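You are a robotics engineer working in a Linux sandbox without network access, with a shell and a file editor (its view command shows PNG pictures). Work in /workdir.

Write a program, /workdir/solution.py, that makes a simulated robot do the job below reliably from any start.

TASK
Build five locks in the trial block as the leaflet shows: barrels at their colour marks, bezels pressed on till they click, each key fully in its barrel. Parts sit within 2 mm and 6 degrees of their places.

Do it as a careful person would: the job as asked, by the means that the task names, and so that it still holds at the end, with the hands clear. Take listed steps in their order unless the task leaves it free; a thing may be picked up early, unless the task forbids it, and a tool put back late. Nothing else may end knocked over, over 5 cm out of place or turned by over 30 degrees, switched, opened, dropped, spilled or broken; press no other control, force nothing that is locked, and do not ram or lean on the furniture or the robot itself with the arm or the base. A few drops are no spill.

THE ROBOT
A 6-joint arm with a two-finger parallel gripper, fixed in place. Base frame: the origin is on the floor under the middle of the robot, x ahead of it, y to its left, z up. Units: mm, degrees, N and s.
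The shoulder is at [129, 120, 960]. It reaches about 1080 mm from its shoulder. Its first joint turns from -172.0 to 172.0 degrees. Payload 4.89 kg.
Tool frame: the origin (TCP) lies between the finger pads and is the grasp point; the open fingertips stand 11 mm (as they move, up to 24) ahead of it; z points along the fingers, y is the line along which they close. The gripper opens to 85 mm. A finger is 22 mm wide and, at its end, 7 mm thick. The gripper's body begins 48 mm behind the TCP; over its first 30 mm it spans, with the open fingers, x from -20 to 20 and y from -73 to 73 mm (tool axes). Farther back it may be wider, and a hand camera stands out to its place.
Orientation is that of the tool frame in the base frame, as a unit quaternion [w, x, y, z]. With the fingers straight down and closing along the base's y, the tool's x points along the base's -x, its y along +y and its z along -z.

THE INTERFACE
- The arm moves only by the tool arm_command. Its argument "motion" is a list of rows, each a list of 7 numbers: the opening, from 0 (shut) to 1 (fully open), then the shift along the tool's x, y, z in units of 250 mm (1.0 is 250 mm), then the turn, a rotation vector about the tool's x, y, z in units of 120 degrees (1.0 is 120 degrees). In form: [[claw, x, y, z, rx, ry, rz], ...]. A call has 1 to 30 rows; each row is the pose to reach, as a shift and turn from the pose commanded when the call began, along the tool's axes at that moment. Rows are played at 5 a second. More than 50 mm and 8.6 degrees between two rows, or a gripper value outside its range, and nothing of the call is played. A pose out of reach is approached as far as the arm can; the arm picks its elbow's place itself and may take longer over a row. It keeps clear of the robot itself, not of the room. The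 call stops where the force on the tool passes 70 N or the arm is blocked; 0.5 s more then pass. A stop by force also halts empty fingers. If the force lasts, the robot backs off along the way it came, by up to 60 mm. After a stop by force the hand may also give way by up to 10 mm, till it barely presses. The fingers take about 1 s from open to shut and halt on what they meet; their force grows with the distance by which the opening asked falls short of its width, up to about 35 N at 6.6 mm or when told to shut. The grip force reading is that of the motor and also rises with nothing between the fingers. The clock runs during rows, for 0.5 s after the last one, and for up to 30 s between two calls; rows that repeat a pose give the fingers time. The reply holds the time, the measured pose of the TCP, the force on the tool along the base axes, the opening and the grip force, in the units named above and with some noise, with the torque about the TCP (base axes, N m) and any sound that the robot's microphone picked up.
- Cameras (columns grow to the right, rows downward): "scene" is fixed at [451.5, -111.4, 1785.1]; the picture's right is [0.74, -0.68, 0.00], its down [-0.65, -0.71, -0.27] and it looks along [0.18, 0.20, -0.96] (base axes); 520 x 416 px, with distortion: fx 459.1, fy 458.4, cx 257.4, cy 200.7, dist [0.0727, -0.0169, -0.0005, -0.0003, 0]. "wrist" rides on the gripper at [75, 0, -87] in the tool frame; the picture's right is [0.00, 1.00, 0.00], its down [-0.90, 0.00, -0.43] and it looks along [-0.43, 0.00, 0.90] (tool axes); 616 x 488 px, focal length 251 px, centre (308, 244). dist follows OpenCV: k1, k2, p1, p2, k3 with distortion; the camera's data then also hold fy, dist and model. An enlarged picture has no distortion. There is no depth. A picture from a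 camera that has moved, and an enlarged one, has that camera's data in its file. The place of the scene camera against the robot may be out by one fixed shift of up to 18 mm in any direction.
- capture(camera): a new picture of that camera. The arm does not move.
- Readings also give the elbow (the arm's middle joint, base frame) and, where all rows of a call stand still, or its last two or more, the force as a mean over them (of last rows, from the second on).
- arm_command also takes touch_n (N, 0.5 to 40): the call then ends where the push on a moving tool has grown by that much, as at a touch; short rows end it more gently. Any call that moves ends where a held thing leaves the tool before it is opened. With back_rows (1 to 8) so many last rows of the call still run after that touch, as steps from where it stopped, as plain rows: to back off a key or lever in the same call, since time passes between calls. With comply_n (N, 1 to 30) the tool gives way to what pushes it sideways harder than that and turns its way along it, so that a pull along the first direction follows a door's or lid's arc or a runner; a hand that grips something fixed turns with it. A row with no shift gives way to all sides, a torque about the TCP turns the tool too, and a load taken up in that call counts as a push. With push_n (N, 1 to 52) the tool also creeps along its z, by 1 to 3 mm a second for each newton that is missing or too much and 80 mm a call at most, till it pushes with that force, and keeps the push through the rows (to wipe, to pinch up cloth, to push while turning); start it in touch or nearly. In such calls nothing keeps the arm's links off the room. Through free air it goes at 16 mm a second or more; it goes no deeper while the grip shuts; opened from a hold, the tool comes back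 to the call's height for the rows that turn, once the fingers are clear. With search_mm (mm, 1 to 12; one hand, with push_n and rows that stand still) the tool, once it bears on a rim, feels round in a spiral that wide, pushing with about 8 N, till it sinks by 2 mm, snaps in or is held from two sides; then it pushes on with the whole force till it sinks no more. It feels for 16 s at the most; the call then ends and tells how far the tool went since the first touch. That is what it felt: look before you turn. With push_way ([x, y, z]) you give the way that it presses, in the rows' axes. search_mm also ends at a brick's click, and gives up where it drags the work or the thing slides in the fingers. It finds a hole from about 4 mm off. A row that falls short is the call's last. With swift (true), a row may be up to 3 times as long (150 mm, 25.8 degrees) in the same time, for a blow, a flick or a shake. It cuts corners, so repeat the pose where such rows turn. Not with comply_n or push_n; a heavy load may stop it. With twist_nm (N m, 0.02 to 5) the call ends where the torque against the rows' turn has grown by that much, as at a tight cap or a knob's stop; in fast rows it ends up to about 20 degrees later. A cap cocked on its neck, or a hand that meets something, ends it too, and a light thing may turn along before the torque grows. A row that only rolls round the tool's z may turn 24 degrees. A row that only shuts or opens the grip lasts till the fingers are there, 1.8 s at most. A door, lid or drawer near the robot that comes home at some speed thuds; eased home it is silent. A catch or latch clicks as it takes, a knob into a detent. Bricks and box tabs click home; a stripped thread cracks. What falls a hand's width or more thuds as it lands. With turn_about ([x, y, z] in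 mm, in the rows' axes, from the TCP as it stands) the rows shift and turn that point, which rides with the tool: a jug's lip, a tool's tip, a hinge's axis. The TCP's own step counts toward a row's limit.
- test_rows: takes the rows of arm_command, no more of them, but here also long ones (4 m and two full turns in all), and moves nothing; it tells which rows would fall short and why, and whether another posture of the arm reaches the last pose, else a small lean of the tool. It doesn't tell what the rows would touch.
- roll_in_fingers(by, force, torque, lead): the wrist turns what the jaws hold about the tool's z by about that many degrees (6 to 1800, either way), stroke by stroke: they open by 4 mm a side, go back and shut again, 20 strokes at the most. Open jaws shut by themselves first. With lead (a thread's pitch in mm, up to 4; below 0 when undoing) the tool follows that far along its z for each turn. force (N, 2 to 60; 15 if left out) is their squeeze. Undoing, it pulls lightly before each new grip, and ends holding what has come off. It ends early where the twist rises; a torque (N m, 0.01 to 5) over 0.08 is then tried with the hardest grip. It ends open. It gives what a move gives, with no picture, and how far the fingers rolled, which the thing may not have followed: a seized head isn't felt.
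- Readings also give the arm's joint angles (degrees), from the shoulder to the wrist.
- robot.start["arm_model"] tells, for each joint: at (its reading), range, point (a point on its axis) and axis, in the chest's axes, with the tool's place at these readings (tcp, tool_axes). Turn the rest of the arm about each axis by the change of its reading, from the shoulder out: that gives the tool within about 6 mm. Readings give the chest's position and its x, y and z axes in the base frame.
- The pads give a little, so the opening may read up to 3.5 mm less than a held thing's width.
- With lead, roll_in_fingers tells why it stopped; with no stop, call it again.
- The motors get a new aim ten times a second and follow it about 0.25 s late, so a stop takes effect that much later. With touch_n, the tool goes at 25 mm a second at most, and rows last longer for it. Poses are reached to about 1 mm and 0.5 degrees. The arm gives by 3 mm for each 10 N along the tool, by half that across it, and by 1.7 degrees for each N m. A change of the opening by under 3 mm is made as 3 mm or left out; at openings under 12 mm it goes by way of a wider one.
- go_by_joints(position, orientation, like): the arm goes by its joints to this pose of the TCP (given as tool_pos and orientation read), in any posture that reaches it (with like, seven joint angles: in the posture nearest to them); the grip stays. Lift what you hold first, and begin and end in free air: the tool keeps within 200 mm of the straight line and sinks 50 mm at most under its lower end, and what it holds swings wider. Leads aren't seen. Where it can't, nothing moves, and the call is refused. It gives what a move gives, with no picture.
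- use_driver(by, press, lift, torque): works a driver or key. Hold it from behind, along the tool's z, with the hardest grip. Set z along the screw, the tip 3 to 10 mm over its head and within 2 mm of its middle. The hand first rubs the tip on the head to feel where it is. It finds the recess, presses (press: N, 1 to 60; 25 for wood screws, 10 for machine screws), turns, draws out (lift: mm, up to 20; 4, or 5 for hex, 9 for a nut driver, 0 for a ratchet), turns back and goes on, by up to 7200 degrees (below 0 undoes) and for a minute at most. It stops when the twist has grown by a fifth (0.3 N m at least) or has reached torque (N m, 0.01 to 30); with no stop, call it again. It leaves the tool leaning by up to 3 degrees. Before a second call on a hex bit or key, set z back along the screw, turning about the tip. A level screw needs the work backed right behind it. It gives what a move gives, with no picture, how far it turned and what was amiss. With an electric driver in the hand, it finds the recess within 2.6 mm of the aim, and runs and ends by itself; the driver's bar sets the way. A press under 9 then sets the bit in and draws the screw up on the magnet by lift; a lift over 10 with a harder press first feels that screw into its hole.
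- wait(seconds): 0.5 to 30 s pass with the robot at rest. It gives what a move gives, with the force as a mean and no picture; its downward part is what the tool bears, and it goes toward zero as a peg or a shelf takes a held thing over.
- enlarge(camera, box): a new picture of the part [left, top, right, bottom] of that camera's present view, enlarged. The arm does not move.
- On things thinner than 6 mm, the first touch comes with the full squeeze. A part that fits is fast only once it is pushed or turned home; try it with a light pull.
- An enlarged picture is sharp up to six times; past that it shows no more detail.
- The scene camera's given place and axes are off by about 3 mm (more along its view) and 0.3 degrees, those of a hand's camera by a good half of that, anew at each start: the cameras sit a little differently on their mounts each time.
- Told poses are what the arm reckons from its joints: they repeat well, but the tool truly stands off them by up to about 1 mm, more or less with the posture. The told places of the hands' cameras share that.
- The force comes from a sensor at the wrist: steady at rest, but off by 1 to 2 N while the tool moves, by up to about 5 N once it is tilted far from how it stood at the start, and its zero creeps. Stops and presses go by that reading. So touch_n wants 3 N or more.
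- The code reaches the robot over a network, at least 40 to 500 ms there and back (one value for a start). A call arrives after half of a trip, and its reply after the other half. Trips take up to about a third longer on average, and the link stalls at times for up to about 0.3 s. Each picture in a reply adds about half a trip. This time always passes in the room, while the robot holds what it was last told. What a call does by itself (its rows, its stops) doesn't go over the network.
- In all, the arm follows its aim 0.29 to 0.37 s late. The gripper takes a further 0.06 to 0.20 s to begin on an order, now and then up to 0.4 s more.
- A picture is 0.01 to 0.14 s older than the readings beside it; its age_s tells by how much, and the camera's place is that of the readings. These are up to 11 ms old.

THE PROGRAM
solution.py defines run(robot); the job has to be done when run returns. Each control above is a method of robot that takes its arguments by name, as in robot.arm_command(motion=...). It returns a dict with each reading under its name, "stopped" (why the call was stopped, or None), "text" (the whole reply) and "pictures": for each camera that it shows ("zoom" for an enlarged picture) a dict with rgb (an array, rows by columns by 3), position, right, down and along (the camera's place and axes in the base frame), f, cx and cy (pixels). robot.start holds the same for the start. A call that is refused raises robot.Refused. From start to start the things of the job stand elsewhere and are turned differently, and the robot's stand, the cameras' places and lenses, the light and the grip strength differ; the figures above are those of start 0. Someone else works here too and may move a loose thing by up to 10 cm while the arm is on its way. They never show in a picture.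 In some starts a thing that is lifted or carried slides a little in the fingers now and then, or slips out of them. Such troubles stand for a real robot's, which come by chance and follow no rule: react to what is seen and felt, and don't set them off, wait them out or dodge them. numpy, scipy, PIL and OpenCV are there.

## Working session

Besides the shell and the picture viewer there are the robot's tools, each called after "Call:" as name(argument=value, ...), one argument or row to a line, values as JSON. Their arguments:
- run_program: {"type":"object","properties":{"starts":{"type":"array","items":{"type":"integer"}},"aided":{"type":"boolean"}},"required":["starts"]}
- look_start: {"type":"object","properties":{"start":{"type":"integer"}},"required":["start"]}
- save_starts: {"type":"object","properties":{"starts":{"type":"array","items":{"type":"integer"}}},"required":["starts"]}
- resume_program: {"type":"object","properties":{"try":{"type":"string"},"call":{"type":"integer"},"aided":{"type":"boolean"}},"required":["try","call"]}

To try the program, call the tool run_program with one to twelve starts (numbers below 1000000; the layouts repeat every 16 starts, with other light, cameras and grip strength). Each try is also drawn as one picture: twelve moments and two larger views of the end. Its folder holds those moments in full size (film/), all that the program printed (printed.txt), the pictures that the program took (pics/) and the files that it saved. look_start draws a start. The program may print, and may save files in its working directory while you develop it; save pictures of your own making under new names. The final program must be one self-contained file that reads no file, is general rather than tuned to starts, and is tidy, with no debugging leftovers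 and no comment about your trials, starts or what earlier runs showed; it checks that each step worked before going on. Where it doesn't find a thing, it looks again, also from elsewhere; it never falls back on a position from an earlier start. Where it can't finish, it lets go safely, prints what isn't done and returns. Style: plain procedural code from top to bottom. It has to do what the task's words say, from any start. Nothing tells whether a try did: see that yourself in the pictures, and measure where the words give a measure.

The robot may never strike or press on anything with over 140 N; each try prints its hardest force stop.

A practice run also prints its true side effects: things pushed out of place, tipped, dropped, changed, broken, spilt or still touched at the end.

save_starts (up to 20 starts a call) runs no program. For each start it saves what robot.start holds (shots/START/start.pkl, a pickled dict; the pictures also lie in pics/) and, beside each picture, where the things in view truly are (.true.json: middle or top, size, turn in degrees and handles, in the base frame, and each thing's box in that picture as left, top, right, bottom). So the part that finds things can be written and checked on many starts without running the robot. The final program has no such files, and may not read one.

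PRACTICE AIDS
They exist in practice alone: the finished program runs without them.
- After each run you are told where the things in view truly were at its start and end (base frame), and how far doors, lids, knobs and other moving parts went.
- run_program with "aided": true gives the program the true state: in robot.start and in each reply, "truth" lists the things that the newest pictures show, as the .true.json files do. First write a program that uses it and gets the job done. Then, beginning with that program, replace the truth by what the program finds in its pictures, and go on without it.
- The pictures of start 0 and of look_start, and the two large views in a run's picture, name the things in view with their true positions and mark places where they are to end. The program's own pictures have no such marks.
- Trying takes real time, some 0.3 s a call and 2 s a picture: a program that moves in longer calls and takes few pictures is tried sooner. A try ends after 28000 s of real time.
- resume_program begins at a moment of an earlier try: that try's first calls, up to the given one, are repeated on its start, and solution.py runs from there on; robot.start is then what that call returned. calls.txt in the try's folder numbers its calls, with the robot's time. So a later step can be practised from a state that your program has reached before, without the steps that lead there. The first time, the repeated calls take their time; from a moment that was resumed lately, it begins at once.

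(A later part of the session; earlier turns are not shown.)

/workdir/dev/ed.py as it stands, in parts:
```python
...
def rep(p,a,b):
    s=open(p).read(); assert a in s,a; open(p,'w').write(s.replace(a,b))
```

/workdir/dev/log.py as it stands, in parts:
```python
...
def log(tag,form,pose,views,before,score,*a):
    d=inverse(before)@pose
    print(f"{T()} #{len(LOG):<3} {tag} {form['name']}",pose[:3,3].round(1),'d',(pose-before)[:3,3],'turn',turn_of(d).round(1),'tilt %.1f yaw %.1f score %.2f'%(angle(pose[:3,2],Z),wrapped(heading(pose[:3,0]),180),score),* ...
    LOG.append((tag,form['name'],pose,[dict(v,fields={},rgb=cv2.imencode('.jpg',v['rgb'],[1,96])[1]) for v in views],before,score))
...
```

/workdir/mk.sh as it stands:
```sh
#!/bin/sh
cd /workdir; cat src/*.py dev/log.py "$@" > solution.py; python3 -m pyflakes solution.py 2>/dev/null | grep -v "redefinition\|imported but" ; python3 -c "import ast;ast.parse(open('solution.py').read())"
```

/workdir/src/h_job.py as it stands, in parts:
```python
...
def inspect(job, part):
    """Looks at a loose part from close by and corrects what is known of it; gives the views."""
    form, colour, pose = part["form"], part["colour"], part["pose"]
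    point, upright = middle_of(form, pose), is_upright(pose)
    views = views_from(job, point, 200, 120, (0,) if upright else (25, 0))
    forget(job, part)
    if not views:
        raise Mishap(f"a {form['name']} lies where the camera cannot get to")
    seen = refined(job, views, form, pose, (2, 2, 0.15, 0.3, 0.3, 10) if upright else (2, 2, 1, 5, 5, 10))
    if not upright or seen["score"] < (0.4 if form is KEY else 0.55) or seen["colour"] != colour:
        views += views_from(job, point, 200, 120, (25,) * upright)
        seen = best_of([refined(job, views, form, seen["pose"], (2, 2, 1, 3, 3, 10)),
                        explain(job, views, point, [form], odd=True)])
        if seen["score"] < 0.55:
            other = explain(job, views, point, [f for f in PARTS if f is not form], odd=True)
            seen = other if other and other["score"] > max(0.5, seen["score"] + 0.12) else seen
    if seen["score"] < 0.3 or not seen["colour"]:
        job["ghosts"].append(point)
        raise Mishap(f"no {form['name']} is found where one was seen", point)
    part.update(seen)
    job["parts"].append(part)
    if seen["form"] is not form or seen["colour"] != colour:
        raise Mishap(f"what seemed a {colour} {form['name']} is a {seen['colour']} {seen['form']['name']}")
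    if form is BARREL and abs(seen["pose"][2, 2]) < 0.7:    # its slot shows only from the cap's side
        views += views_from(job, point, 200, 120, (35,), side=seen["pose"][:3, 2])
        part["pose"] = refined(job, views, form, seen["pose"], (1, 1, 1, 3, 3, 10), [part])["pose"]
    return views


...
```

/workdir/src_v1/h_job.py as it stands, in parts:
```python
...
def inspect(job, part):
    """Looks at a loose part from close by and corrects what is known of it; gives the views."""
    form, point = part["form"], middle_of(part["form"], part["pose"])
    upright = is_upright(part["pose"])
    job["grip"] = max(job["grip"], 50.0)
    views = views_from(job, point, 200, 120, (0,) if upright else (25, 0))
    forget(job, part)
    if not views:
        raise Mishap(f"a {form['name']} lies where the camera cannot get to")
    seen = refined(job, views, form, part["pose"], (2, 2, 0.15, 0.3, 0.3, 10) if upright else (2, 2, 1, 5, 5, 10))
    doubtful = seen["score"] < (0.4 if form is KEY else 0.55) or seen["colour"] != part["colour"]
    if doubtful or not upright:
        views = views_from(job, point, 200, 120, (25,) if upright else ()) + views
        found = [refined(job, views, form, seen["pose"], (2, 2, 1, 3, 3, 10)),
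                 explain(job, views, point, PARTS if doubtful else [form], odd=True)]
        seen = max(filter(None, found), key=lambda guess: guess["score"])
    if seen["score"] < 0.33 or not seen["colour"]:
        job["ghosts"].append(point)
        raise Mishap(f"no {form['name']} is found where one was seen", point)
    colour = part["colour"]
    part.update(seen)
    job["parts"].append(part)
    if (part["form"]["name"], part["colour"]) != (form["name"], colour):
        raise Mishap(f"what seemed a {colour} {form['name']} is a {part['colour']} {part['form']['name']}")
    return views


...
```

```bash
cd /workdir && cat src/d_marks.py src/e_search.py src/f_setup.py
```

```text
# ---------------------------------------------------------------- the block

def hue_and_strength(rgb):
    """Hue in degrees, saturation (0 to 1) and value of an image."""
    return np.moveaxis(cv2.cvtColor(rgb.astype(np.float32), cv2.COLOR_RGB2HSV), -1, 0)


def colour_patches(view, colour):
    """Middles and areas of solid patches of this colour that lie on a dark ground."""
    hue, strength, value = hue_and_strength(view["rgb"])
    coloured = (np.abs(wrapped(hue - HUES[colour])) < 17) & (strength > 0.42)
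    patches = []
    for darkest in (60, 140):
        _, labels, stats, middles = cv2.connectedComponentsWithStats(np.uint8(coloured & (value > darkest)))
        for k in np.flatnonzero(stats[1:, 4] > 25) + 1:
            patch = np.uint8(labels == k)
            rim = cv2.dilate(patch, np.ones((7, 7))) > cv2.dilate(patch, np.ones((3, 3)))
            sides = np.array(cv2.minAreaRect(np.argwhere(patch).astype(np.float32))[1]) + 1
            known = any(np.linalg.norm(middles[k] - middle) < 2 for middle, _ in patches)
            if (not known and stats[k, 4] > 0.68 * sides.prod()
                    and np.median(value[rim]) < 0.7 * np.median(value[patch > 0])):
                patches.append((middles[k], stats[k, 4]))
    return sorted(patches, key=lambda p: -p[1])[:9]


def find_marks(view):
    """The block's rough frame (middle socket, on the table, x away from the robot) and its colours."""
    patches = [colour_patches(view, colour) for colour in HUES]
    best = None
    for row in itertools.product(*patches):
        areas = np.array([area for _, area in row])
        pixels = np.array([middle for middle, _ in row])
        spots = on_level(view, pixels, view["at"][2] - 1)[:, :2]
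        way = np.linalg.svd(spots - spots.mean(0))[2][0]
        way *= np.sign(way[1])
        along = (spots - spots.mean(0)) @ way
        slots = np.round((along - along.min()) / max(np.diff(np.sort(along)).min(), 1e-6))
        if areas.max() > 2.5 * areas.min() or slots.max() > 4 or len(set(slots)) < 4:
            continue
        pitch, first = np.polyfit(slots, along, 1)
        stray = spots - spots.mean(0) - np.outer(first + pitch * slots, way)
        if np.abs(stray).max() < 0.12 * pitch and (best is None or pitch > best[0]):
            best = pitch, pixels, slots, np.append(way, 0)
    if best is None:
        return None
    pitch, pixels, slots, way = best
    spots = on_level(view, pixels, view["at"][2] - PITCH / pitch)
    first = (spots - PITCH * np.outer(slots, way)).mean(0)
    free = np.array([k for k in range(int(slots.max()) - 4, 5) if k not in slots])
    shown = sample(view["rgb"], project(view, first + PITCH * np.outer(free, way))[None])[0]
    slots = np.append(slots, free[shown.min(1).argmax()])
    ahead = np.cross(way, Z)
    middle = first + PITCH * (slots.min() + 2) * way + MARK_AHEAD * ahead - PLATE_TOP * Z
    return frame(np.column_stack([ahead, way, Z]), middle), [COLOURS[k] for k in np.argsort(slots)]


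# ---------------------------------------------------------------- the trays and the ground

MAP_X, MAP_Y = np.arange(-420, 300, 2.0), np.arange(-720, 720, 2.0)   # in the block's frame


def top_view(job, views, height, images):
    """The mean of the views' images, place by place, on a level over the table."""
    spots = apply(job["block"], lattice(MAP_X, MAP_Y, [height])).reshape(len(MAP_X), len(MAP_Y), 3)
    total, count = np.zeros(spots.shape[:2]), np.zeros(spots.shape[:2])
    for view, image in zip(views, images):
        pixels = project(view, spots)
        total += in_picture(view, pixels) * sample(np.float32(image), pixels)[..., 0]
        count += in_picture(view, pixels)
    return np.where(count > 0, total / np.maximum(count, 1), np.nan)


def best_patches(job, levels, inner, outer, yaws, count):
    """Poses at which a box on the map stands out most from its rim, as (contrast, pose)."""
    spots, contrasts, best = lattice(span(300, 2), span(300, 2), [0]), [], []
    for yaw in yaws:
        within, near = ((np.abs(spots @ turn(yaw * Z)[:3, :3] - middle) <= half).all(1) for middle, half in (inner, outer))
        kernel = within / within.sum() - (near & ~within) / (near & ~within).sum()
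        contrasts.append(cv2.filter2D(np.float32(np.nan_to_num(levels)), -1, np.float32(kernel).reshape(301, 301),
                                      borderType=cv2.BORDER_CONSTANT))
    contrasts = np.array(contrasts)
    for _ in range(count):
        k, i, j = np.unravel_index(contrasts.argmax(), contrasts.shape)
        best.append((contrasts.max(), job["block"] @ shift((MAP_X[i], MAP_Y[j], 0)) @ turn(yaws[k] * Z)))
        contrasts[:, max(i - 50, 0):i + 50, max(j - 50, 0):j + 50] = 0
    return best


def find_leaflet(job, view):
    """The leaflet's pose, from its light lower edge behind the block."""
    light = top_view(job, [view], 0, [np.log(view["rgb"][..., 0] + 20.0)])
    light[MAP_X < 28] = np.nan
    light = np.clip(light - np.nanmedian(light[MAP_X < 150]), 0, 0.6)
    contrast, pose = best_patches(job, light, box(0, 40, -215, 215, -1, 1), box(-16, 40, -245, 245, -1, 1),
                                  span(45, 3), 1)[0]
    return pose @ shift(-4 * X) @ LEAFLET_LEAN if contrast > 0.08 else None


def find_trays(job, views):
    """The two wooden trays, as (shape, pose)."""
    warmth = top_view(job, views, 8, [np.log((v["rgb"][..., 0] + 5.0) / (v["rgb"][..., 2] + 5.0)) for v in views])
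    warmth = np.clip(warmth - np.nanpercentile(warmth, 20), 0, 0.6)
    trays = []
    for _, rough in best_patches(job, warmth, box(-60, 60, -125, 125, -1, 1), box(-74, 74, -139, 139, -1, 1),
                                 span(90, 3), 2):
        near = views_of(views, rough[:3, 3], margin=-150)
        rough = fit(near, stepped([TRAY_FLOOR]), rough, (6, 5, 4, 3, 2, 1.5), (20, 20, 0.3, 0.01, 0.01, 9))
        options = [(form, rough @ turn(yaw * Z)) for form in (HOLED_TRAY, KEY_TRAY) for yaw in (0, 180)]
        scores = [match(near, form, pose, grain=0.7)[0] * len(form["edges"]) ** 0.5 for form, pose in options]
        form, pose = options[int(np.argmax(scores))]
        if match(near, form, pose, grain=0.7)[0] > 0.3:
            trays.append((form, pose))
    return trays


def ground_map(job):
    """Heights of the fixtures and the built-in parts over the table, a little shrunk at their edges."""
    spots = apply(job["block"], lattice(MAP_X, MAP_Y, [0]))
    heights = np.zeros(len(spots))
    for form, pose in job["fixtures"]:
        x, y, _ = apply(inverse(pose), spots).T
        for middle, half in form["boxes"]:
            within = (np.abs(x - middle[0]) < half[0] - 2) & (np.abs(y - middle[1]) < half[1] - 2)
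            heights[within] = np.maximum(heights[within], middle[2] + half[2])
        for hole_x, hole_y, r, _ in form["holes"]:
            heights[np.hypot(x - hole_x, y - hole_y) < r + 2.5] = 8
    fixed = [(13, pose) for pose in job["sockets"]]
    fixed += [(p["form"]["radius"] - 2, p["pose"]) for p in job["parts"] if p["place"] is not None and p["form"] is not KEY]
    for r, pose in fixed:
        within = np.hypot(*(spots - pose[:3, 3])[:, :2].T) < r
        heights[within] = np.maximum(heights[within], pose[2, 3] - job["block"][2, 3])
    return heights.reshape(len(MAP_X), len(MAP_Y))


def map_cell(job, points):
    x, y, _ = np.moveaxis(apply(inverse(job["block"]), points), -1, 0)
    return (np.clip(np.round((x - MAP_X[0]) / 2), 0, len(MAP_X) - 1).astype(int),
            np.clip(np.round((y - MAP_Y[0]) / 2), 0, len(MAP_Y) - 1).astype(int))


def resting(job, form, pose, offsets):
    """The offsets, raised so that the shape rests on the ground, and whether it would stay so."""
    points = apply(pose, form["hull"])
    over = points[:, 2] - job["block"][2, 3] - job["ground"][map_cell(job, points + offsets[:, None])]
    touching = over < over.min(1, keepdims=True) + 2
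    lever = (points - middle_of(form, pose)) @ unit(pose[:3, 2] * (1, 1, 0))
    steady = (touching & (lever > -1)).any(1) & (touching & (lever < 1)).any(1)
    return offsets - np.outer(over.min(1), Z), steady


# ---------------------------------------------------------------- the loose parts

def views_of(views, point, margin=0):
    return [view for view in views if in_picture(view, project(view, point), margin)]


def middle_of(form, pose):
    return apply(pose, (0, 0, -form["length"] / 2))


def colour_of(views, form, pose, others=()):
    """The colour's name, "grey" for bare metal, or None for any other."""
    shown = [np.zeros((0, 3))]
    for view in views:
        points, _ = seen_edges(view, dict(form, edges=form["skin"]), pose, others)
        pixels = project(view, apply(pose, points))
        if in_picture(view, pixels).any():
            shown.append(sample(view["rgb"], pixels[in_picture(view, pixels)][None])[0])
    shown = np.vstack(shown)
    if not len(shown):
        return None
    hue, strength, value = hue_and_strength(np.median(shown, axis=0)[None, None]).ravel()
    if form in (HOUSING, BEZEL):
        return "grey" if strength < 0.55 else None
    if strength < 0.27:
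        return "white" if value > 80 and np.percentile(shown.max(1), 20) > 0.6 * value else None
    name = min(HUES, key=lambda colour: abs(wrapped(hue - HUES[colour])))
    return None if name == "yellow" and hue < 39 and strength < 0.6 else name


def attitudes(form, odd):
    """The ways in which a part may be turned: upright, or (odd) leaning, lying and upside down."""
    if form is KEY:
        return [turn(yaw * Z) @ turn(tilt * X) for tilt in (75, 88, 103) for yaw in range(0, 360, 12)]
    if form is BEZEL:
        tilts, stride = (0, 15, 25, 36, 90, 160, 180) if odd else (0, 24), 18 if odd else 12
    elif odd:
        tilts, stride = (0, 15, 30, 50, 70, 87, 105, 180), 12
    else:
        return [turn(yaw * Z) for yaw in (0, 45, 90, 135)]
    counts = [max(1, int(360 / stride * np.sin(np.radians(tilt)))) for tilt in tilts]
    return [turn(360 * k / count * Z) @ turn(tilt * Y) for tilt, count in zip(tilts, counts) for k in range(count)]


def unexplained_map(job, views, known):
    """Where on the table the pictures show crooked edges that belong to nothing known."""
    images = []
    for view in views:
        scale = np.linalg.norm(view["at"] - on_level(view, np.array(view["rgb"].shape[1::-1]) / 2,
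                                                     job["block"][2, 3])) / view["f"]
        field = cv2.resize(edge_field(view, max(1, int(round(0.5 / scale))), 0), view["rgb"].shape[1::-1])
        covered = np.zeros(field.shape[:2], np.uint8)
        for form, pose in known:
            pixels = np.int32(project(view, apply(pose, form["edges"][:, :3])))
            if "holes" in form:
                feet = np.int32(project(view, apply(pose, form["edges"][:, :3] - 7 * Z)))
                cv2.polylines(covered, np.stack([pixels, feet], 1), False, 1, int(4.5 / scale))
            else:
                cv2.fillConvexPoly(covered, cv2.convexHull(pixels), 1)
                cv2.polylines(covered, [cv2.convexHull(pixels)], True, 1, int(5 / scale))
        field[(covered > 0) | (np.linalg.norm(field, axis=2) < 0.45)] = 0
        amount = cv2.GaussianBlur(np.linalg.norm(field, axis=2), (0, 0), 6 / scale)
        images.append(amount - np.linalg.norm(cv2.GaussianBlur(field, (0, 0), 6 / scale), axis=2))
    return np.nan_to_num(top_view(job, views, 12, images))


def best_spin(views, form, pose, spins=np.arange(0, 180, 7.5), **options):
    """The pose turned about the part's own axis so that its grooves or slot match best."""
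    if form not in (HOUSING, BARREL):
        return pose
    rows = form["edges"]
    marks = dict(form, edges=rows[(rows[:, 6:9] == rows[:, 9:12]).all(1)])
    options.setdefault("grain", 0.4)
    poses = [pose @ turn(spin * Z) for spin in spins]
    return max(poses, key=lambda p: match(views, marks, p, **options)[0])


def refined(job, views, form, pose, leeway, but=()):
    """A part that is roughly at this pose, fitted to the views: its form, pose, colour and score."""
    others = [thing for thing in things(job, but)[1:] if distance(*thing, middle_of(form, pose)) < 45]
    fine = min(mm_per_pixel(view, pose[:3, 3]) for view in views) < 0.3
    start = pose
    pose = best_spin(views, form, fit(views, form, pose, (2, 1.5, 1.2), leeway, others), others=others)
    pose = fit(views, form, pose, (1.2, 0.9, 0.7, 0.5, 0.35)[:5 if fine else 3], leeway, others,
               frame(pose[:3, :3], start[:3, 3]))
    score = match(views, form, pose, grain=0.3 if fine else 0.5, least=min(len(views) - 0.2, 1.3), others=others)[0]
    colour = colour_of(views, form, pose, others)
    return dict(form=form, pose=pose, colour=colour, score=score * (1 if colour else 0.5), place=None)


def located(job, views, form, poses, offsets, leeway, but=()):
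    """The part that fits best near these poses, each shifted by the offsets."""
    others = things(job, but)[1:]
    scores = np.array([match(views, form, pose, offsets, grain=0.45, others=others, most=250) for pose in poses])
    k, n = np.unravel_index(scores.argmax(), scores.shape)
    return refined(job, views, form, shift(offsets[n]) @ poses[k], leeway, but)


def best_of(parts):
    return max(filter(None, parts), key=lambda part: part["score"], default=None)


def explain(job, views, point, forms, odd):
    """The part that fits best round a point on the table."""
    views = sorted(views_of(views, point, -20), key=lambda view: np.abs(
        project(view, point) - np.array(view["rgb"].shape[1::-1]) / 2).max())[:3]
    parts = []
    for form in forms if views else ():
        offsets, guesses = lattice(*[span(24 if form is KEY else 13.5, 1.5)] * 2, [0]), []
        for attitude in attitudes(form, odd):
            pose = shift(point) @ attitude @ shift(form["length"] / 2 * Z)
            rests, steady = resting(job, form, pose, offsets)
            scores = match(views, form, pose, rests, grain=0.6, blur=0.8, most=130, least=1.3) * (0.7 + 0.3 * steady)
            guesses.append((scores.max(), shift(rests[scores.argmax()]) @ pose))
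        for _, pose in sorted(guesses, key=lambda guess: -guess[0])[:5 if odd else 2 if form is BEZEL else 1]:
            leeway = (3, 3, 1, 0.5, 0.5, 30) if pose[2, 2] > 0.999 else (3, 3, 1, 5, 5, 30)
            parts.append(refined(job, views, form, pose, leeway))
            parts[-1]["score"] *= 0.75 + 0.25 * resting(job, form, parts[-1]["pose"], np.zeros((1, 3)))[1][0]
    return best_of(part for part in parts if not any(overlap(part, other) for other in job["parts"]))


def overlap(a, b):
    depth = distance(a["form"], a["pose"], apply(b["pose"], b["form"]["edges"][::4, :3])).min()
    return depth < -2.5 or np.linalg.norm(middle_of(a["form"], a["pose"]) - middle_of(b["form"], b["pose"])) < 11


def is_lacking(job, form, colour):
    known = [part["colour"] for part in job["parts"] if part["form"] is form]
    return known.count(colour) < (5 if colour == "grey" else 1)


def lacking(job):
    """The forms of which not all five are known."""
    return [form for form in PARTS
            if any(is_lacking(job, form, colour) for colour in (COLOURS if form in (BARREL, KEY) else ["grey"]))]


def forget(job, part):
    job["parts"] = [p for p in job["parts"] if p is not part]


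def search(job, views):
    """Adds the parts that the views show to the known ones: first the upright, then any others."""
    for odd, least in ((False, 0.2), (True, 0.2), (False, 0.08), (True, 0.08)):
        busy = unexplained_map(job, views, things(job)) if lacking(job) else np.zeros((1, 1))
        while busy.max() > least and lacking(job):
            i, j = np.unravel_index(busy.argmax(), busy.shape)
            point = apply(job["block"], (MAP_X[i], MAP_Y[j], 12))
            part = explain(job, views, point, lacking(job) if odd else PARTS[:3], odd)
            doubtful = (any(np.linalg.norm((point - spot)[:2]) < 20 for spot in job["ghosts"])
                        or part and not is_lacking(job, part["form"], part["colour"]))
            if part and part["colour"] and part["score"] > (0.5 if doubtful else 0.3 if odd else 0.45):
                job["parts"].append(part)
                i, j = map_cell(job, apply(part["pose"], part["form"]["edges"][::5, :3]))
                busy[max(i.min() - 4, 0):i.max() + 5, max(j.min() - 4, 0):j.max() + 5] = 0
            i, j = map_cell(job, point)
            busy[max(i - 8, 0):i + 9, max(j - 8, 0):j + 9] = 0


# ---------------------------------------------------------------- getting to know the table

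def begin(robot):
    """The state of the job: the robot, and what is known of the table."""
    start = robot.start
    job = dict(robot=robot, grip=FULL_OPENING, camera_at=CAMERA_AT, fixtures=[], sockets=[], parts=[], held=None,
               ghosts=[], clicks=0, surveys=0, base=np.add(start["chest position"], start["arm_model"]["point"][0]))
    note(job, start)
    job["aim"] = job["tool"]
    return job


def whole_view(job):
    return wrist_view(job, job["robot"].capture(camera="wrist")["pictures"]["wrist"])


def find_block(job):
    """Finds the block roughly, and the leaflet behind it."""
    found = find_marks(view_of(job["robot"].start["pictures"]["scene"]))
    for side in (0, -250, 250):
        if found is None:
            move(job, hand_down(job["base"] + (520, side, 150)))
            scene = job["robot"].capture(camera="scene")["pictures"]["scene"]
            found = find_marks(whole_view(job)) or find_marks(view_of(scene))
    if found is None:
        raise Trouble("the block is not seen")
    job["block"] = found[0]
    job["leaflet"] = LEAFLET, job["block"] @ shift(40 * X) @ LEAFLET_LEAN
    for away, lean in ((380, 10), (340, 20), (420, 15)):
        tool = viewpoint(job, job["block"][:3, 3], away, lean)
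        if tool is not None:
            travel(job, tool)
        view = whole_view(job)
        found = find_marks(view)
        if found is not None:
            break
    else:
        raise Trouble("the colour marks are not seen from close by")
    job["block"], job["colours"] = found
    leaflet = find_leaflet(job, view)
    job["leaflet"] = LEAFLET, job["block"] @ shift(40 * X) @ LEAFLET_LEAN if leaflet is None else leaflet


def measure_block(job):
    """Fits the sockets at both ends of the block."""
    job["grip"], ends = FULL_OPENING, []
    for y in (-2 * PITCH, 2 * PITCH):
        pose = job["block"] @ shift((0, y, SOCKET_TOP))
        views = views_from(job, pose[:3, 3], 175, 75)
        offsets = lattice(span(14, 0.7), span(14, 0.7), span(10, 5))
        pose = shift(offsets[match(views, SOCKET, pose, offsets, grain=0.5, most=200).argmax()]) @ pose
        pose = fit(views, SOCKET, pose, (1, 0.6, 0.4, 0.3, 0.2, 0.2), SHIFT_ONLY)
        if match(views, SOCKET, pose)[0] < 0.35:
            raise Trouble("the sockets are not where the marks show them")
        ends.append(pose[:3, 3])
    job["block"] = shift(np.mean(ends, axis=0) - SOCKET_TOP * Z) @ turn((heading(ends[1] - ends[0]) - 90) * Z)
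    job["sockets"] = [job["block"] @ shift((0, y, SOCKET_TOP)) for y in span(2 * PITCH, PITCH)]
    job["fixtures"] = [(PLATE, job["block"])]


def survey_views(job, rows, columns):
    """Pictures of the table, on a grid of places in the block's frame."""
    job["grip"], views = FULL_OPENING, []
    for k, x in enumerate(rows):
        for y in columns[::(-1) ** k]:
            point = apply(job["block"], (x, y, 0))
            if distance(*job["leaflet"], point + 30 * Z) > 0:
                views += views_from(job, point, 275, 320)
    return views


def find_racked_keys(job):
    """Looks into each slot of the key tray that is not known to hold a key."""
    for (tray, pose), y in itertools.product(job["fixtures"], span(100, 50)):
        slot = dict(form=KEY, pose=pose @ shift((KEY_ROW[0], y, KEY_ROW[1])) @ turn(90 * Z))
        if tray is KEY_TRAY and KEY in lacking(job) and not any(overlap(slot, part) for part in job["parts"]):
            views = views_from(job, slot["pose"][:3, 3], 200, 120, (20,))
            offsets = lattice(span(4, 0.5), span(4, 0.5), [0])
            key = located(job, views, KEY, [slot["pose"]], offsets, (1, 1, 0.5, 2, 2, 2)) if views else None
            if key and key["colour"] and key["score"] > 0.3:
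                job["parts"].append(key)


def update_parts(job, views):
    """Drops the loose parts that the views no longer show, and adds those that are new in them."""
    for part in job["parts"]:
        form, pose = part["form"], part["pose"]
        near = views_of(views, middle_of(form, pose), margin=25)
        if near and part["place"] is None and not (form is KEY and is_upright(pose)):
            offsets = lattice(span(1.5, 0.5), span(1.5, 0.5), [0])
            seen = located(job, near, form, [pose], offsets, (1.5, 1.5, 0.5, 1, 1, 5), [part])
            if seen["score"] < (0.35 if is_upright(pose) else 0.25) or seen["colour"] != part["colour"]:
                forget(job, part)
    job["ground"] = ground_map(job)
    search(job, views)


def survey(job):
    """Looks over the whole table, each time from other places, and lists the trays and loose parts anew."""
    x, y = ((0, 0), (-35, 50), (35, -50))[job["surveys"] % 3]
    job["surveys"] += 1
    views = survey_views(job, x + np.array([-195, -50, 95]), y + span(450, 150))
    job["fixtures"] = [(PLATE, job["block"]), *find_trays(job, views)]
    find_racked_keys(job)
    update_parts(job, views)


def look_around(job, point):
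    """Looks anew at the table round a point."""
    x, y, _ = apply(inverse(job["block"]), point)
    update_parts(job, survey_views(job, np.clip(x, -140, 40) + np.array([-70, 70]), y + span(100, 100)))
```

```bash
cd /workdir && cat dev/log.py dev/inject.py dev/ed.py dev/show.py dev/t27.py dev/lib.py; nproc; free -g
```

```text
import pickle,time,sys,traceback
T0=time.time(); LIMIT=2400; LOG=[]; JOB={}; SURVEYS=[]
np.set_printoptions(precision=1,suppress=True,linewidth=170)
def T(): return '%4.0f'%JOB['job']['reply']['time_s']
def caller(n=2): return sys._getframe(n).f_code.co_name
def log(tag,form,pose,views,before,score,*a):
    d=inverse(before)@pose
    print(f"{T()} #{len(LOG):<3} {tag} {form['name']}",pose[:3,3].round(1),'d',(pose-before)[:3,3],'turn',turn_of(d).round(1),'tilt %.1f yaw %.1f score %.2f'%(angle(pose[:3,2],Z),wrapped(heading(pose[:3,0]),180),score),*a)
    LOG.append((tag,form['name'],pose,[dict(v,fields={},rgb=cv2.imencode('.jpg',v['rgb'],[1,96])[1]) for v in views],before,score))
def wrap(name):
    def deco(g):
        f=globals()[name]; globals()[name]=lambda *a,**k:g(f,*a,**k)
    return deco
@wrap('begin')
def _(f,robot): JOB['job']=f(robot); return JOB['job']
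@wrap('refined')
def _(f,job,views,form,pose,*a,**k):
    r=f(job,views,form,pose,*a,**k); c=caller(3)
    if c in('inspect','pick'): log(c,form,r['pose'],views,pose,r['score'],r['colour'],*(['h %.1f'%(r['pose'][2,3]-job['sockets'][0][2,3]-form['seat'])] if c!='inspect' and c!='pick' else []))
    return r
@wrap('views_from')
def _(f,*a,**k): JOB['views']=f(*a,**k); return JOB['views']
@wrap('see_seat')
def _(f,job,form,place):
    r=f(job,form,place); g=seat(job,form,place)
    if r: log('see_seat',form,r['pose'],JOB['views'],g,r['score'],r['colour'])
    else: log('see_seat NONE',form,g,JOB['views'],g,0)
    return r
@wrap('explain')
def _(f,job,views,point,forms,odd,*a,**k):
    r=f(job,views,point,forms,odd,*a,**k); c=caller(3)
    if r and c!='search': log('explain',r['form'],r['pose'],views,r['pose'],r['score'],r['colour'])
    elif odd: print('      peak',point.round(),r and (r['form']['name'],r['colour'],round(float(r['score']),2),round(angle(r['pose'][:3,2],Z))))
    return r
@wrap('measure_hold')
def _(f,job,view,*a):
    b=job['held']['pose']; r=f(job,view,*a); log('held',job['held']['form'],view['tool']@job['held']['pose'],[view],view['tool']@b,match([view],job['held']['form'],view['tool']@job['held']['pose'])[0],'open',job['reply']['opening'],'SLID' if r else ''); return r
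@wrap('aim')
def _(f,job,goal,*a):
    r=f(job,goal,*a); JOB['ref']=r; print('      target',((r@job['held']['pose'])-goal)[:3,3]); return r
@wrap('plan')
def _(f,job,part,*a,**k):
    t=time.time(); r=f(job,part,*a,**k)
    if r:
        p,g=part['pose']@r['grasp'],r['goal']@r['grasp']
        print('      plan %.1fs cost %.1f spare %d w %.0f pick tilt %.0f yaw %.0f put tilt %.0f yaw %.0f'%(time.time()-t,r['cost'],r['spare'],r['width'],angle(p[:3,2],-Z),wrapped(heading(p[:3,1])-90),angle(g[:3,2],-Z),wrapped(heading(g[:3,1])-90)),inverse(r['grasp'])[:3,3])
    else: print('      plan %.1fs NONE'%(time.time()-t))
    return r
@wrap('descend')
def _(f,job,target,*a):
    r=f(job,target,*a); c=caller(3); ref=JOB['ref'] if c in('insert','set_down') else target
    if r or c!='close_on': print('      down',c,(job['tool']-ref)[:3,3],job['reply']['ft_force'],'TOUCH' if r else '')
    if c=='press': JOB['ref']=shift(2*Z)@target
    return r
@wrap('push')
def _(f,job,force,*a,**k):
    n=job['clicks']; f(job,force,*a,**k); r=job['reply']
    if force>1.5 or job['clicks']>n: print('      push',force,'SEARCH' if 'search_mm' in k else '',(job['tool']-JOB['ref'])[:3,3],r['ft_force'],'click' if job['clicks']>n else '',(r['stopped'] or '')[:70])
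@wrap('note')
def _(f,job,reply):
    if time.time()-T0>LIMIT: raise SystemError('watchdog')
    r=f(job,reply); s=reply.get('stopped'); h=[l for l in reply['text'].splitlines() if l.startswith('heard') and 'snap' not in l]
    if (s and 'as was asked' not in s and 'sank' not in s) or h: print(T(),'  STOP',s,h,reply['tool_pos'],reply['opening'],reply['ft_force'])
    return r
@wrap('update_parts')
def _(f,job,views):
    t=time.time(); old=list(job['parts']); state=pickle.dumps({k:v for k,v in job.items() if k not in('robot','reply')}); f(job,views)
    SURVEYS.append((state,[dict(v,fields={},rgb=cv2.imencode('.jpg',v['rgb'],[1,97])[1]) for v in views]))
    d=lambda p:f"{p['form']['name'][:3]}{(p['colour'] or '-')[0]}{p['score']:.2f}"+(f"/{angle(p['pose'][:3,2],Z):.0f}" if p['pose'][2,2]<.99 else '')+(str(middle_of(p['form'],p['pose']).round()) if old else '')
    print(T(),'SURVEY %d views %.0fs'%(len(views),time.time()-t),'gone',*[d(p) for p in old if not any(p is q for q in job['parts'])],'new',*[d(p) for p in job['parts'] if not any(p is q for q in old)],'lacking',[x['name'] for x in lacking(job)])
@wrap('install')
def _(f,job,form,place): print(T(),'==',form['name'],place); return f(job,form,place)
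@wrap('straighten')
def _(f,job,part,place): print('      STRAIGHTEN'); return f(job,part,place)
@wrap('run')
def _(f,robot):
    try: f(robot)
    finally:
        pickle.dump(LOG,open('log.pkl','wb')); pickle.dump(SURVEYS,open('surveys.pkl','wb'))
        job=JOB['job']; print('block',job['block'][:3,3],round(heading(job['block'][:3,0]),1)); print('real %.0f s'%(time.time()-T0)); print('-'*1000)

RNG={}
@wrap('pick')
def _(f,job,part,*a):
    if not RNG: RNG['g']=np.random.default_rng(int(job['robot'].start['pictures']['scene']['rgb'].sum())); RNG['n']={}
    name=part['form']['name']; n=RNG['n'][name]=RNG['n'].get(name,0)+1
    RNG['drop']=n in DROPS.get(name,())
    return f(job,part,*a)
@wrap('play')
def _(f,job,poses,**o):
    if job['held'] and RNG.get('drop') and caller(3)=='travel':
        RNG['drop']=False; k=int(RNG['g'].integers(1,min(len(poses),27)+1)); held=job['held']
        ps=(poses+poses[-1:]*2)[:k+2]; rows=rows_for(job,ps)
        for r in rows[max(k-2,0):]: r[0]=(held['width']+6)/85
        note(job,job['robot'].arm_command(motion=rows)); job['aim']=job['tool']; job['held']=None; set_grip(job,0)
        print(T(),'  INJECT drop',held['form']['name'],held['colour'],'row',k,'of',len(poses),(job['tool']@held['pose'])[:3,3])
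        raise Mishap('slipped',(job['tool']@held['pose'])[:3,3])
    return f(job,poses,**o)
DROPS=dict(housing=(2,),barrel=(2,),bezel=(2,),key=(1,4))
def sub(p,a,b,new):
    s=open(p).read(); i=s.index(a); j=s.index(b,i) if b else len(s); open(p,'w').write(s[:i]+new+s[j:])
def rep(p,a,b):
    s=open(p).read(); assert a in s,a; open(p,'w').write(s.replace(a,b))
exec(open('/workdir/dev/lib.py').read())
L=pickle.load(open(sys.argv[1]+'/log.pkl','rb')); F={f['name']:f for f in (*PARTS,SOCKET)}
ims=[]; sc=float(sys.argv[2]); cols=int(sys.argv[3])
for k in (map(int,sys.argv[4:]) if sys.argv[4:] else range(len(L))):
    tag,name,pose,views,before,score=L[k]; v=dict(views[-1])
    if v['rgb'].ndim<3: v['rgb']=cv2.imdecode(v['rgb'],1)
    v['rgb']=np.uint8(255*(v['rgb']/255.)**.75)
    im=overlay(v,[(F[name],pose)]); cv2.putText(im,f'{k} {tag} {score:.2f}',(5,25),0,.9,(0,255,255),2); ims.append(cv2.resize(im,(616,488)))
mont(ims,cols,'/workdir/pics/a.png',sc)
exec(open('/workdir/dev/lib.py').read())
F={f['name']:f for f in PARTS}
def state(run,k=0):
    st,V=pickle.load(open(run+'/surveys.pkl','rb'))[k]; job=pickle.loads(st)
    for v in V: v['rgb']=cv2.imdecode(v['rgb'],1)
    for p in job['parts']: p['form']=F[p['form']['name']]
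    job['leaflet']=LEAFLET,job['leaflet'][1]
    job['fixtures']=[(min((PLATE,HOLED_TRAY,KEY_TRAY),key=lambda g:abs(len(g['edges'])-len(f['edges']))),p) for f,p in job['fixtures']]
    return job,V
def showway(part,r):
    if not r: return 'NONE'
    p,g=part['pose']@r['grasp'],r['goal']@r['grasp']
    return 'c%.0f sp%d pick %.0f/%.0f put %.0f/%.0f %s'%(r['cost'],r['spare'],angle(p[:3,2],-Z),wrapped(heading(p[:3,1])-90),angle(g[:3,2],-Z),wrapped(heading(g[:3,1])-90),inverse(r['grasp'])[:3,3].round())
def chain(job,part,place):
    t=time.time(); out=[]; job['parts'].append(part)
    for k in range(4):
        w=way_home(job,part,place)
        if w: out.append('HOME '+showway(part,w)); break
        spots=list(free_spots(job)); w=way_upright(job,part,spots); tag='UP '
        if not w: w=way_lying(job,part,spots,place); tag='LIE '
        out.append(tag+showway(part,w))
        if not w: break
        part['pose']=w['goal']
    forget(job,part)
    return ' > '.join(out)+' %.1fs'%(time.time()-t)
if __name__=='__main__':
    job,V=state(sys.argv[1]); update_parts(job,V)
    job['parts']=[p for p in job['parts'] if p['form'] in (KEY,BEZEL)]
    spot=list(free_spots(job))[1]; print(spot)
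    for form,tilt in ((KEY,88),(HOUSING,87),(BARREL,88),(BEZEL,180),(HOUSING,180)):
        for pose in laid(form,spot,tilt)[::6 if tilt<100 else 24]:
            print(form['name'],tilt,pose[:3,2].round(1),chain(job,dict(form=form,pose=pose,place=None,colour='grey'),2))
import pickle,time,glob,json,sys,os
exec(''.join(open(f).read() for f in sorted(glob.glob('/workdir/src/*.py'))))
np.set_printoptions(precision=2,suppress=True,linewidth=170)
def mont(ims,cols,path,sc=1):
    ims=[cv2.resize(i,None,fx=sc,fy=sc,interpolation=cv2.INTER_AREA) for i in ims]
    while len(ims)%cols: ims.append(np.zeros_like(ims[0]))
    cv2.imwrite(path,np.vstack([np.hstack(ims[i:i+cols]) for i in range(0,len(ims),cols)]))
def overlay(v,items,gain=1):
    im=np.clip(v['rgb'][...,::-1].astype(float)*gain,0,255).astype(np.uint8).copy()
    for k,(form,pose) in enumerate(items):
        P,_=seen_edges(v,form,pose,[o for j,o in enumerate(items) if j!=k])
        for q in project(v,apply(pose,P)):
            if abs(q).max()<2000: cv2.circle(im,(int(round(q[0]*8)),int(round(q[1]*8))),7,(255,0,255),-1,cv2.LINE_AA,3)
    return im
def loadpic(f):
    p=json.load(open(f[:-4]+'.json')); p['rgb']=cv2.imread(f)[...,::-1].copy(); return p
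def v0(p):
    m=np.load('/workdir/dev/m0.npy'); v=view_of(p); v['at']=v['at']+m[:3]@v['axes']; v['axes']=Rotation.from_rotvec(m[3:]/100).as_matrix()@v['axes']; return v
def rectify(v,c,yaw,w,h,s=20,tick=1):
    ex=turn(yaw*Z)[:3,0]; ey=np.cross(ex,Z)
    A,B=np.meshgrid((np.arange(int(w*s))+.5)/s-w/2,(np.arange(int(h*s))+.5)/s-h/2)
    im=sample(v['rgb'][...,::-1].copy(),project(v,np.array(c,float)+A[...,None]*ex+B[...,None]*ey)).copy()
    for k in range(0,w+1,tick): cv2.line(im,(int(k*s),0),(int(k*s),12 if k%(5*tick)==0 else 6),(0,0,255),1)
    for k in range(0,h+1,tick): cv2.line(im,(0,int(k*s)),(12 if k%(5*tick)==0 else 6,int(k*s)),(0,0,255),1)
    return im
2
               total        used        free      shared  buff/cache   available
Mem:               3           0           3           0           0           3
Swap:              0           0           0
```

```bash
cd /workdir && python3 - <<'E'
exec(open('dev/ed.py').read())
rep('src/h_job.py','(25,) * upright','(25,) if upright else ()')
rep('dev/log.py',"; print('-'*1000)","")
E
./mk.sh; grep -n "\* upright\|\* detour\|\* bool\|\* any_spin" src/*.py; for d in runs/018_*; do echo $d; grep "SURVEY" $d/printed.txt | head -1 | cut -c1-420; done
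```

```text
src/c_motion.py:128:        path = (straight(ends[0], fronts[0], step) * detour + swept(job, *fronts, step)
src/c_motion.py:129:                + straight(fronts[1], ends[1], step) * detour)
src/c_motion.py:135:    reply = play(job, up + path + path[-1:] * bool(down) + down[:-1])
src/g_handle.py:69:        width, ends = how["width"], goals @ turn(-heading(hand[:3, 1]) * any_spin * Z)
runs/018_start48
  70 SURVEY 21 views 40s gone new bezg0.59[605. -56. 745.] bezg0.72[ 563. -309.  745.] bezg0.71[ 590. -236.  745.] bezg0.73[ 670. -322.  753.] barr0.90[578.  40. 757.] bary0.87[694. 264. 757.] barg0.85[668. -78. 757.] bezg0.71[ 660. -198.  753.] houg0.78[598. 248. 753.] houg0.75[753. 167. 752.] barb0.86[654. 108. 765.] houg0.76[709. -85. 753.] houg0.75[551. 124. 752.] barw0.49/87[583. 125. 746.] houg0.40/85[723. -55.
runs/018_start51
  93 SURVEY 21 views 32s gone new bary0.75[584. 141. 756.] bezg0.69[ 635. -224.  753.] bezg0.61[ 582. -246.  745.] houg0.70[768.  44. 753.] bezg0.72/22[ 602. -344.  750.] barg0.81[ 580. -114.  757.] bezg0.63[ 566. -397.  744.] houg0.79[659.  84. 760.] houg0.71[ 677. -161.  753.] houg0.69[ 752. -152.  752.] houg0.61[ 608. -163.  752.] barb0.86[586.  32. 756.] bezg0.62[ 647. -447.  753.] barw0.86[579.  92. 757.] barr0.
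runs/018_start57
  71 SURVEY 21 views 31s gone new barr0.89[765.  -8. 765.] bezg0.70[ 739. -332.  753.] barb0.87[674.  20. 758.] bezg0.73[ 680. -290.  745.] houg0.71[908. 140. 753.] houg0.77[799. -93. 753.] houg0.67[974. 226. 753.] bezg0.73[ 786. -222.  754.] houg0.71[772. 114. 761.] houg0.76[850. -21. 753.] bezg0.63[ 821. -422.  745.] bary0.90[659. 149. 757.] bezg0.66/20[ 719. -128.  750.] barw0.84[674.  67. 757.] barg0.56/88[677. -
runs/018_start58
  72 SURVEY 20 views 29s gone new bezg0.65[ 674. -173.  745.] bezg0.66[ 673. -128.  746.] bezg0.68[ 732. -378.  745.] bezg0.74/24[ 703. -236.  751.] houg0.76[737. 354. 752.] barr0.89[677.  62. 756.] bezg0.69/24[703. -80. 751.] bary0.76[681. 295. 757.] houg0.73[792.  -8. 752.] barb0.87[675. 229. 756.] barg0.85[775.  47. 764.] houg0.72[953. 216. 753.] houg0.78[779. 147. 761.] barw0.84[717. 193. 764.] houg0.57/86[772. 3
runs/018_start61
  62 SURVEY 18 views 28s gone new bezg0.71[ 736. -276.  753.] houg0.76[856. 292. 752.] bezg0.67[ 744. -130.  744.] bezg0.66[ 664. -259.  744.] bezg0.66[ 683. -440.  745.] bezg0.68[ 773. -462.  745.] bary0.87[754. 212. 757.] barr0.89[667.  -2. 757.] houg0.75[679. -85. 753.] barg0.84[781. -56. 765.] houg0.78[918.  75. 753.] houg0.78[675.  76. 753.] barb0.82[779.  59. 765.] barw0.87[677. 133. 757.] houg0.43/89[ 825. -11
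runs/018_start62
  66 SURVEY 18 views 27s gone new bezg0.68[ 751. -317.  754.] bezg0.63[ 690. -382.  745.] bezg0.71[ 759. -390.  753.] bezg0.69[ 708. -176.  746.] houg0.71[887.  45. 753.] houg0.76[ 758. -205.  753.] barb0.83[758.  18. 766.] barr0.80[ 780. -148.  758.] bary0.86[675.  92. 758.] houg0.74[665. -16. 753.] houg0.64[787. 198. 754.] houg0.74[ 802. -200.  753.] barw0.86[674.  27. 758.] bezg0.61[ 806. -507.  754.] barg0.75/16[
```

```bash
cd /workdir && for d in runs/018_*; do echo $d; grep "SURVEY" $d/printed.txt | head -1 | sed 's/\[[^]]*\]//g' | cut -c1-420; done
```

```text
runs/018_start48
  70 SURVEY 21 views 40s gone new bezg0.59 bezg0.72 bezg0.71 bezg0.73 barr0.90 bary0.87 barg0.85 bezg0.71 houg0.78 houg0.75 barb0.86 houg0.76 houg0.75 barw0.49/87 houg0.40/85 lacking 
runs/018_start51
  93 SURVEY 21 views 32s gone new bary0.75 bezg0.69 bezg0.61 houg0.70 bezg0.72/22 barg0.81 bezg0.63 houg0.79 houg0.71 houg0.69 houg0.61 barb0.86 bezg0.62 barw0.86 barr0.35/85 lacking 
runs/018_start57
  71 SURVEY 21 views 31s gone new barr0.89 bezg0.70 barb0.87 bezg0.73 houg0.71 houg0.77 houg0.67 bezg0.73 houg0.71 houg0.76 bezg0.63 bary0.90 bezg0.66/20 barw0.84 barg0.56/88 lacking 
runs/018_start58
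  72 SURVEY 20 views 29s gone new bezg0.65 bezg0.66 bezg0.68 bezg0.74/24 houg0.76 barr0.89 bezg0.69/24 bary0.76 houg0.73 barb0.87 barg0.85 houg0.72 houg0.78 barw0.84 houg0.57/86 lacking 
runs/018_start61
  62 SURVEY 18 views 28s gone new bezg0.71 houg0.76 bezg0.67 bezg0.66 bezg0.66 bezg0.68 bary0.87 barr0.89 houg0.75 barg0.84 houg0.78 houg0.78 barb0.82 barw0.87 houg0.43/89 lacking 
runs/018_start62
  66 SURVEY 18 views 27s gone new bezg0.68 bezg0.63 bezg0.71 bezg0.69 houg0.71 houg0.76 barb0.83 barr0.80 bary0.86 houg0.74 houg0.64 houg0.74 barw0.86 bezg0.61 barg0.75/16 lacking 
```

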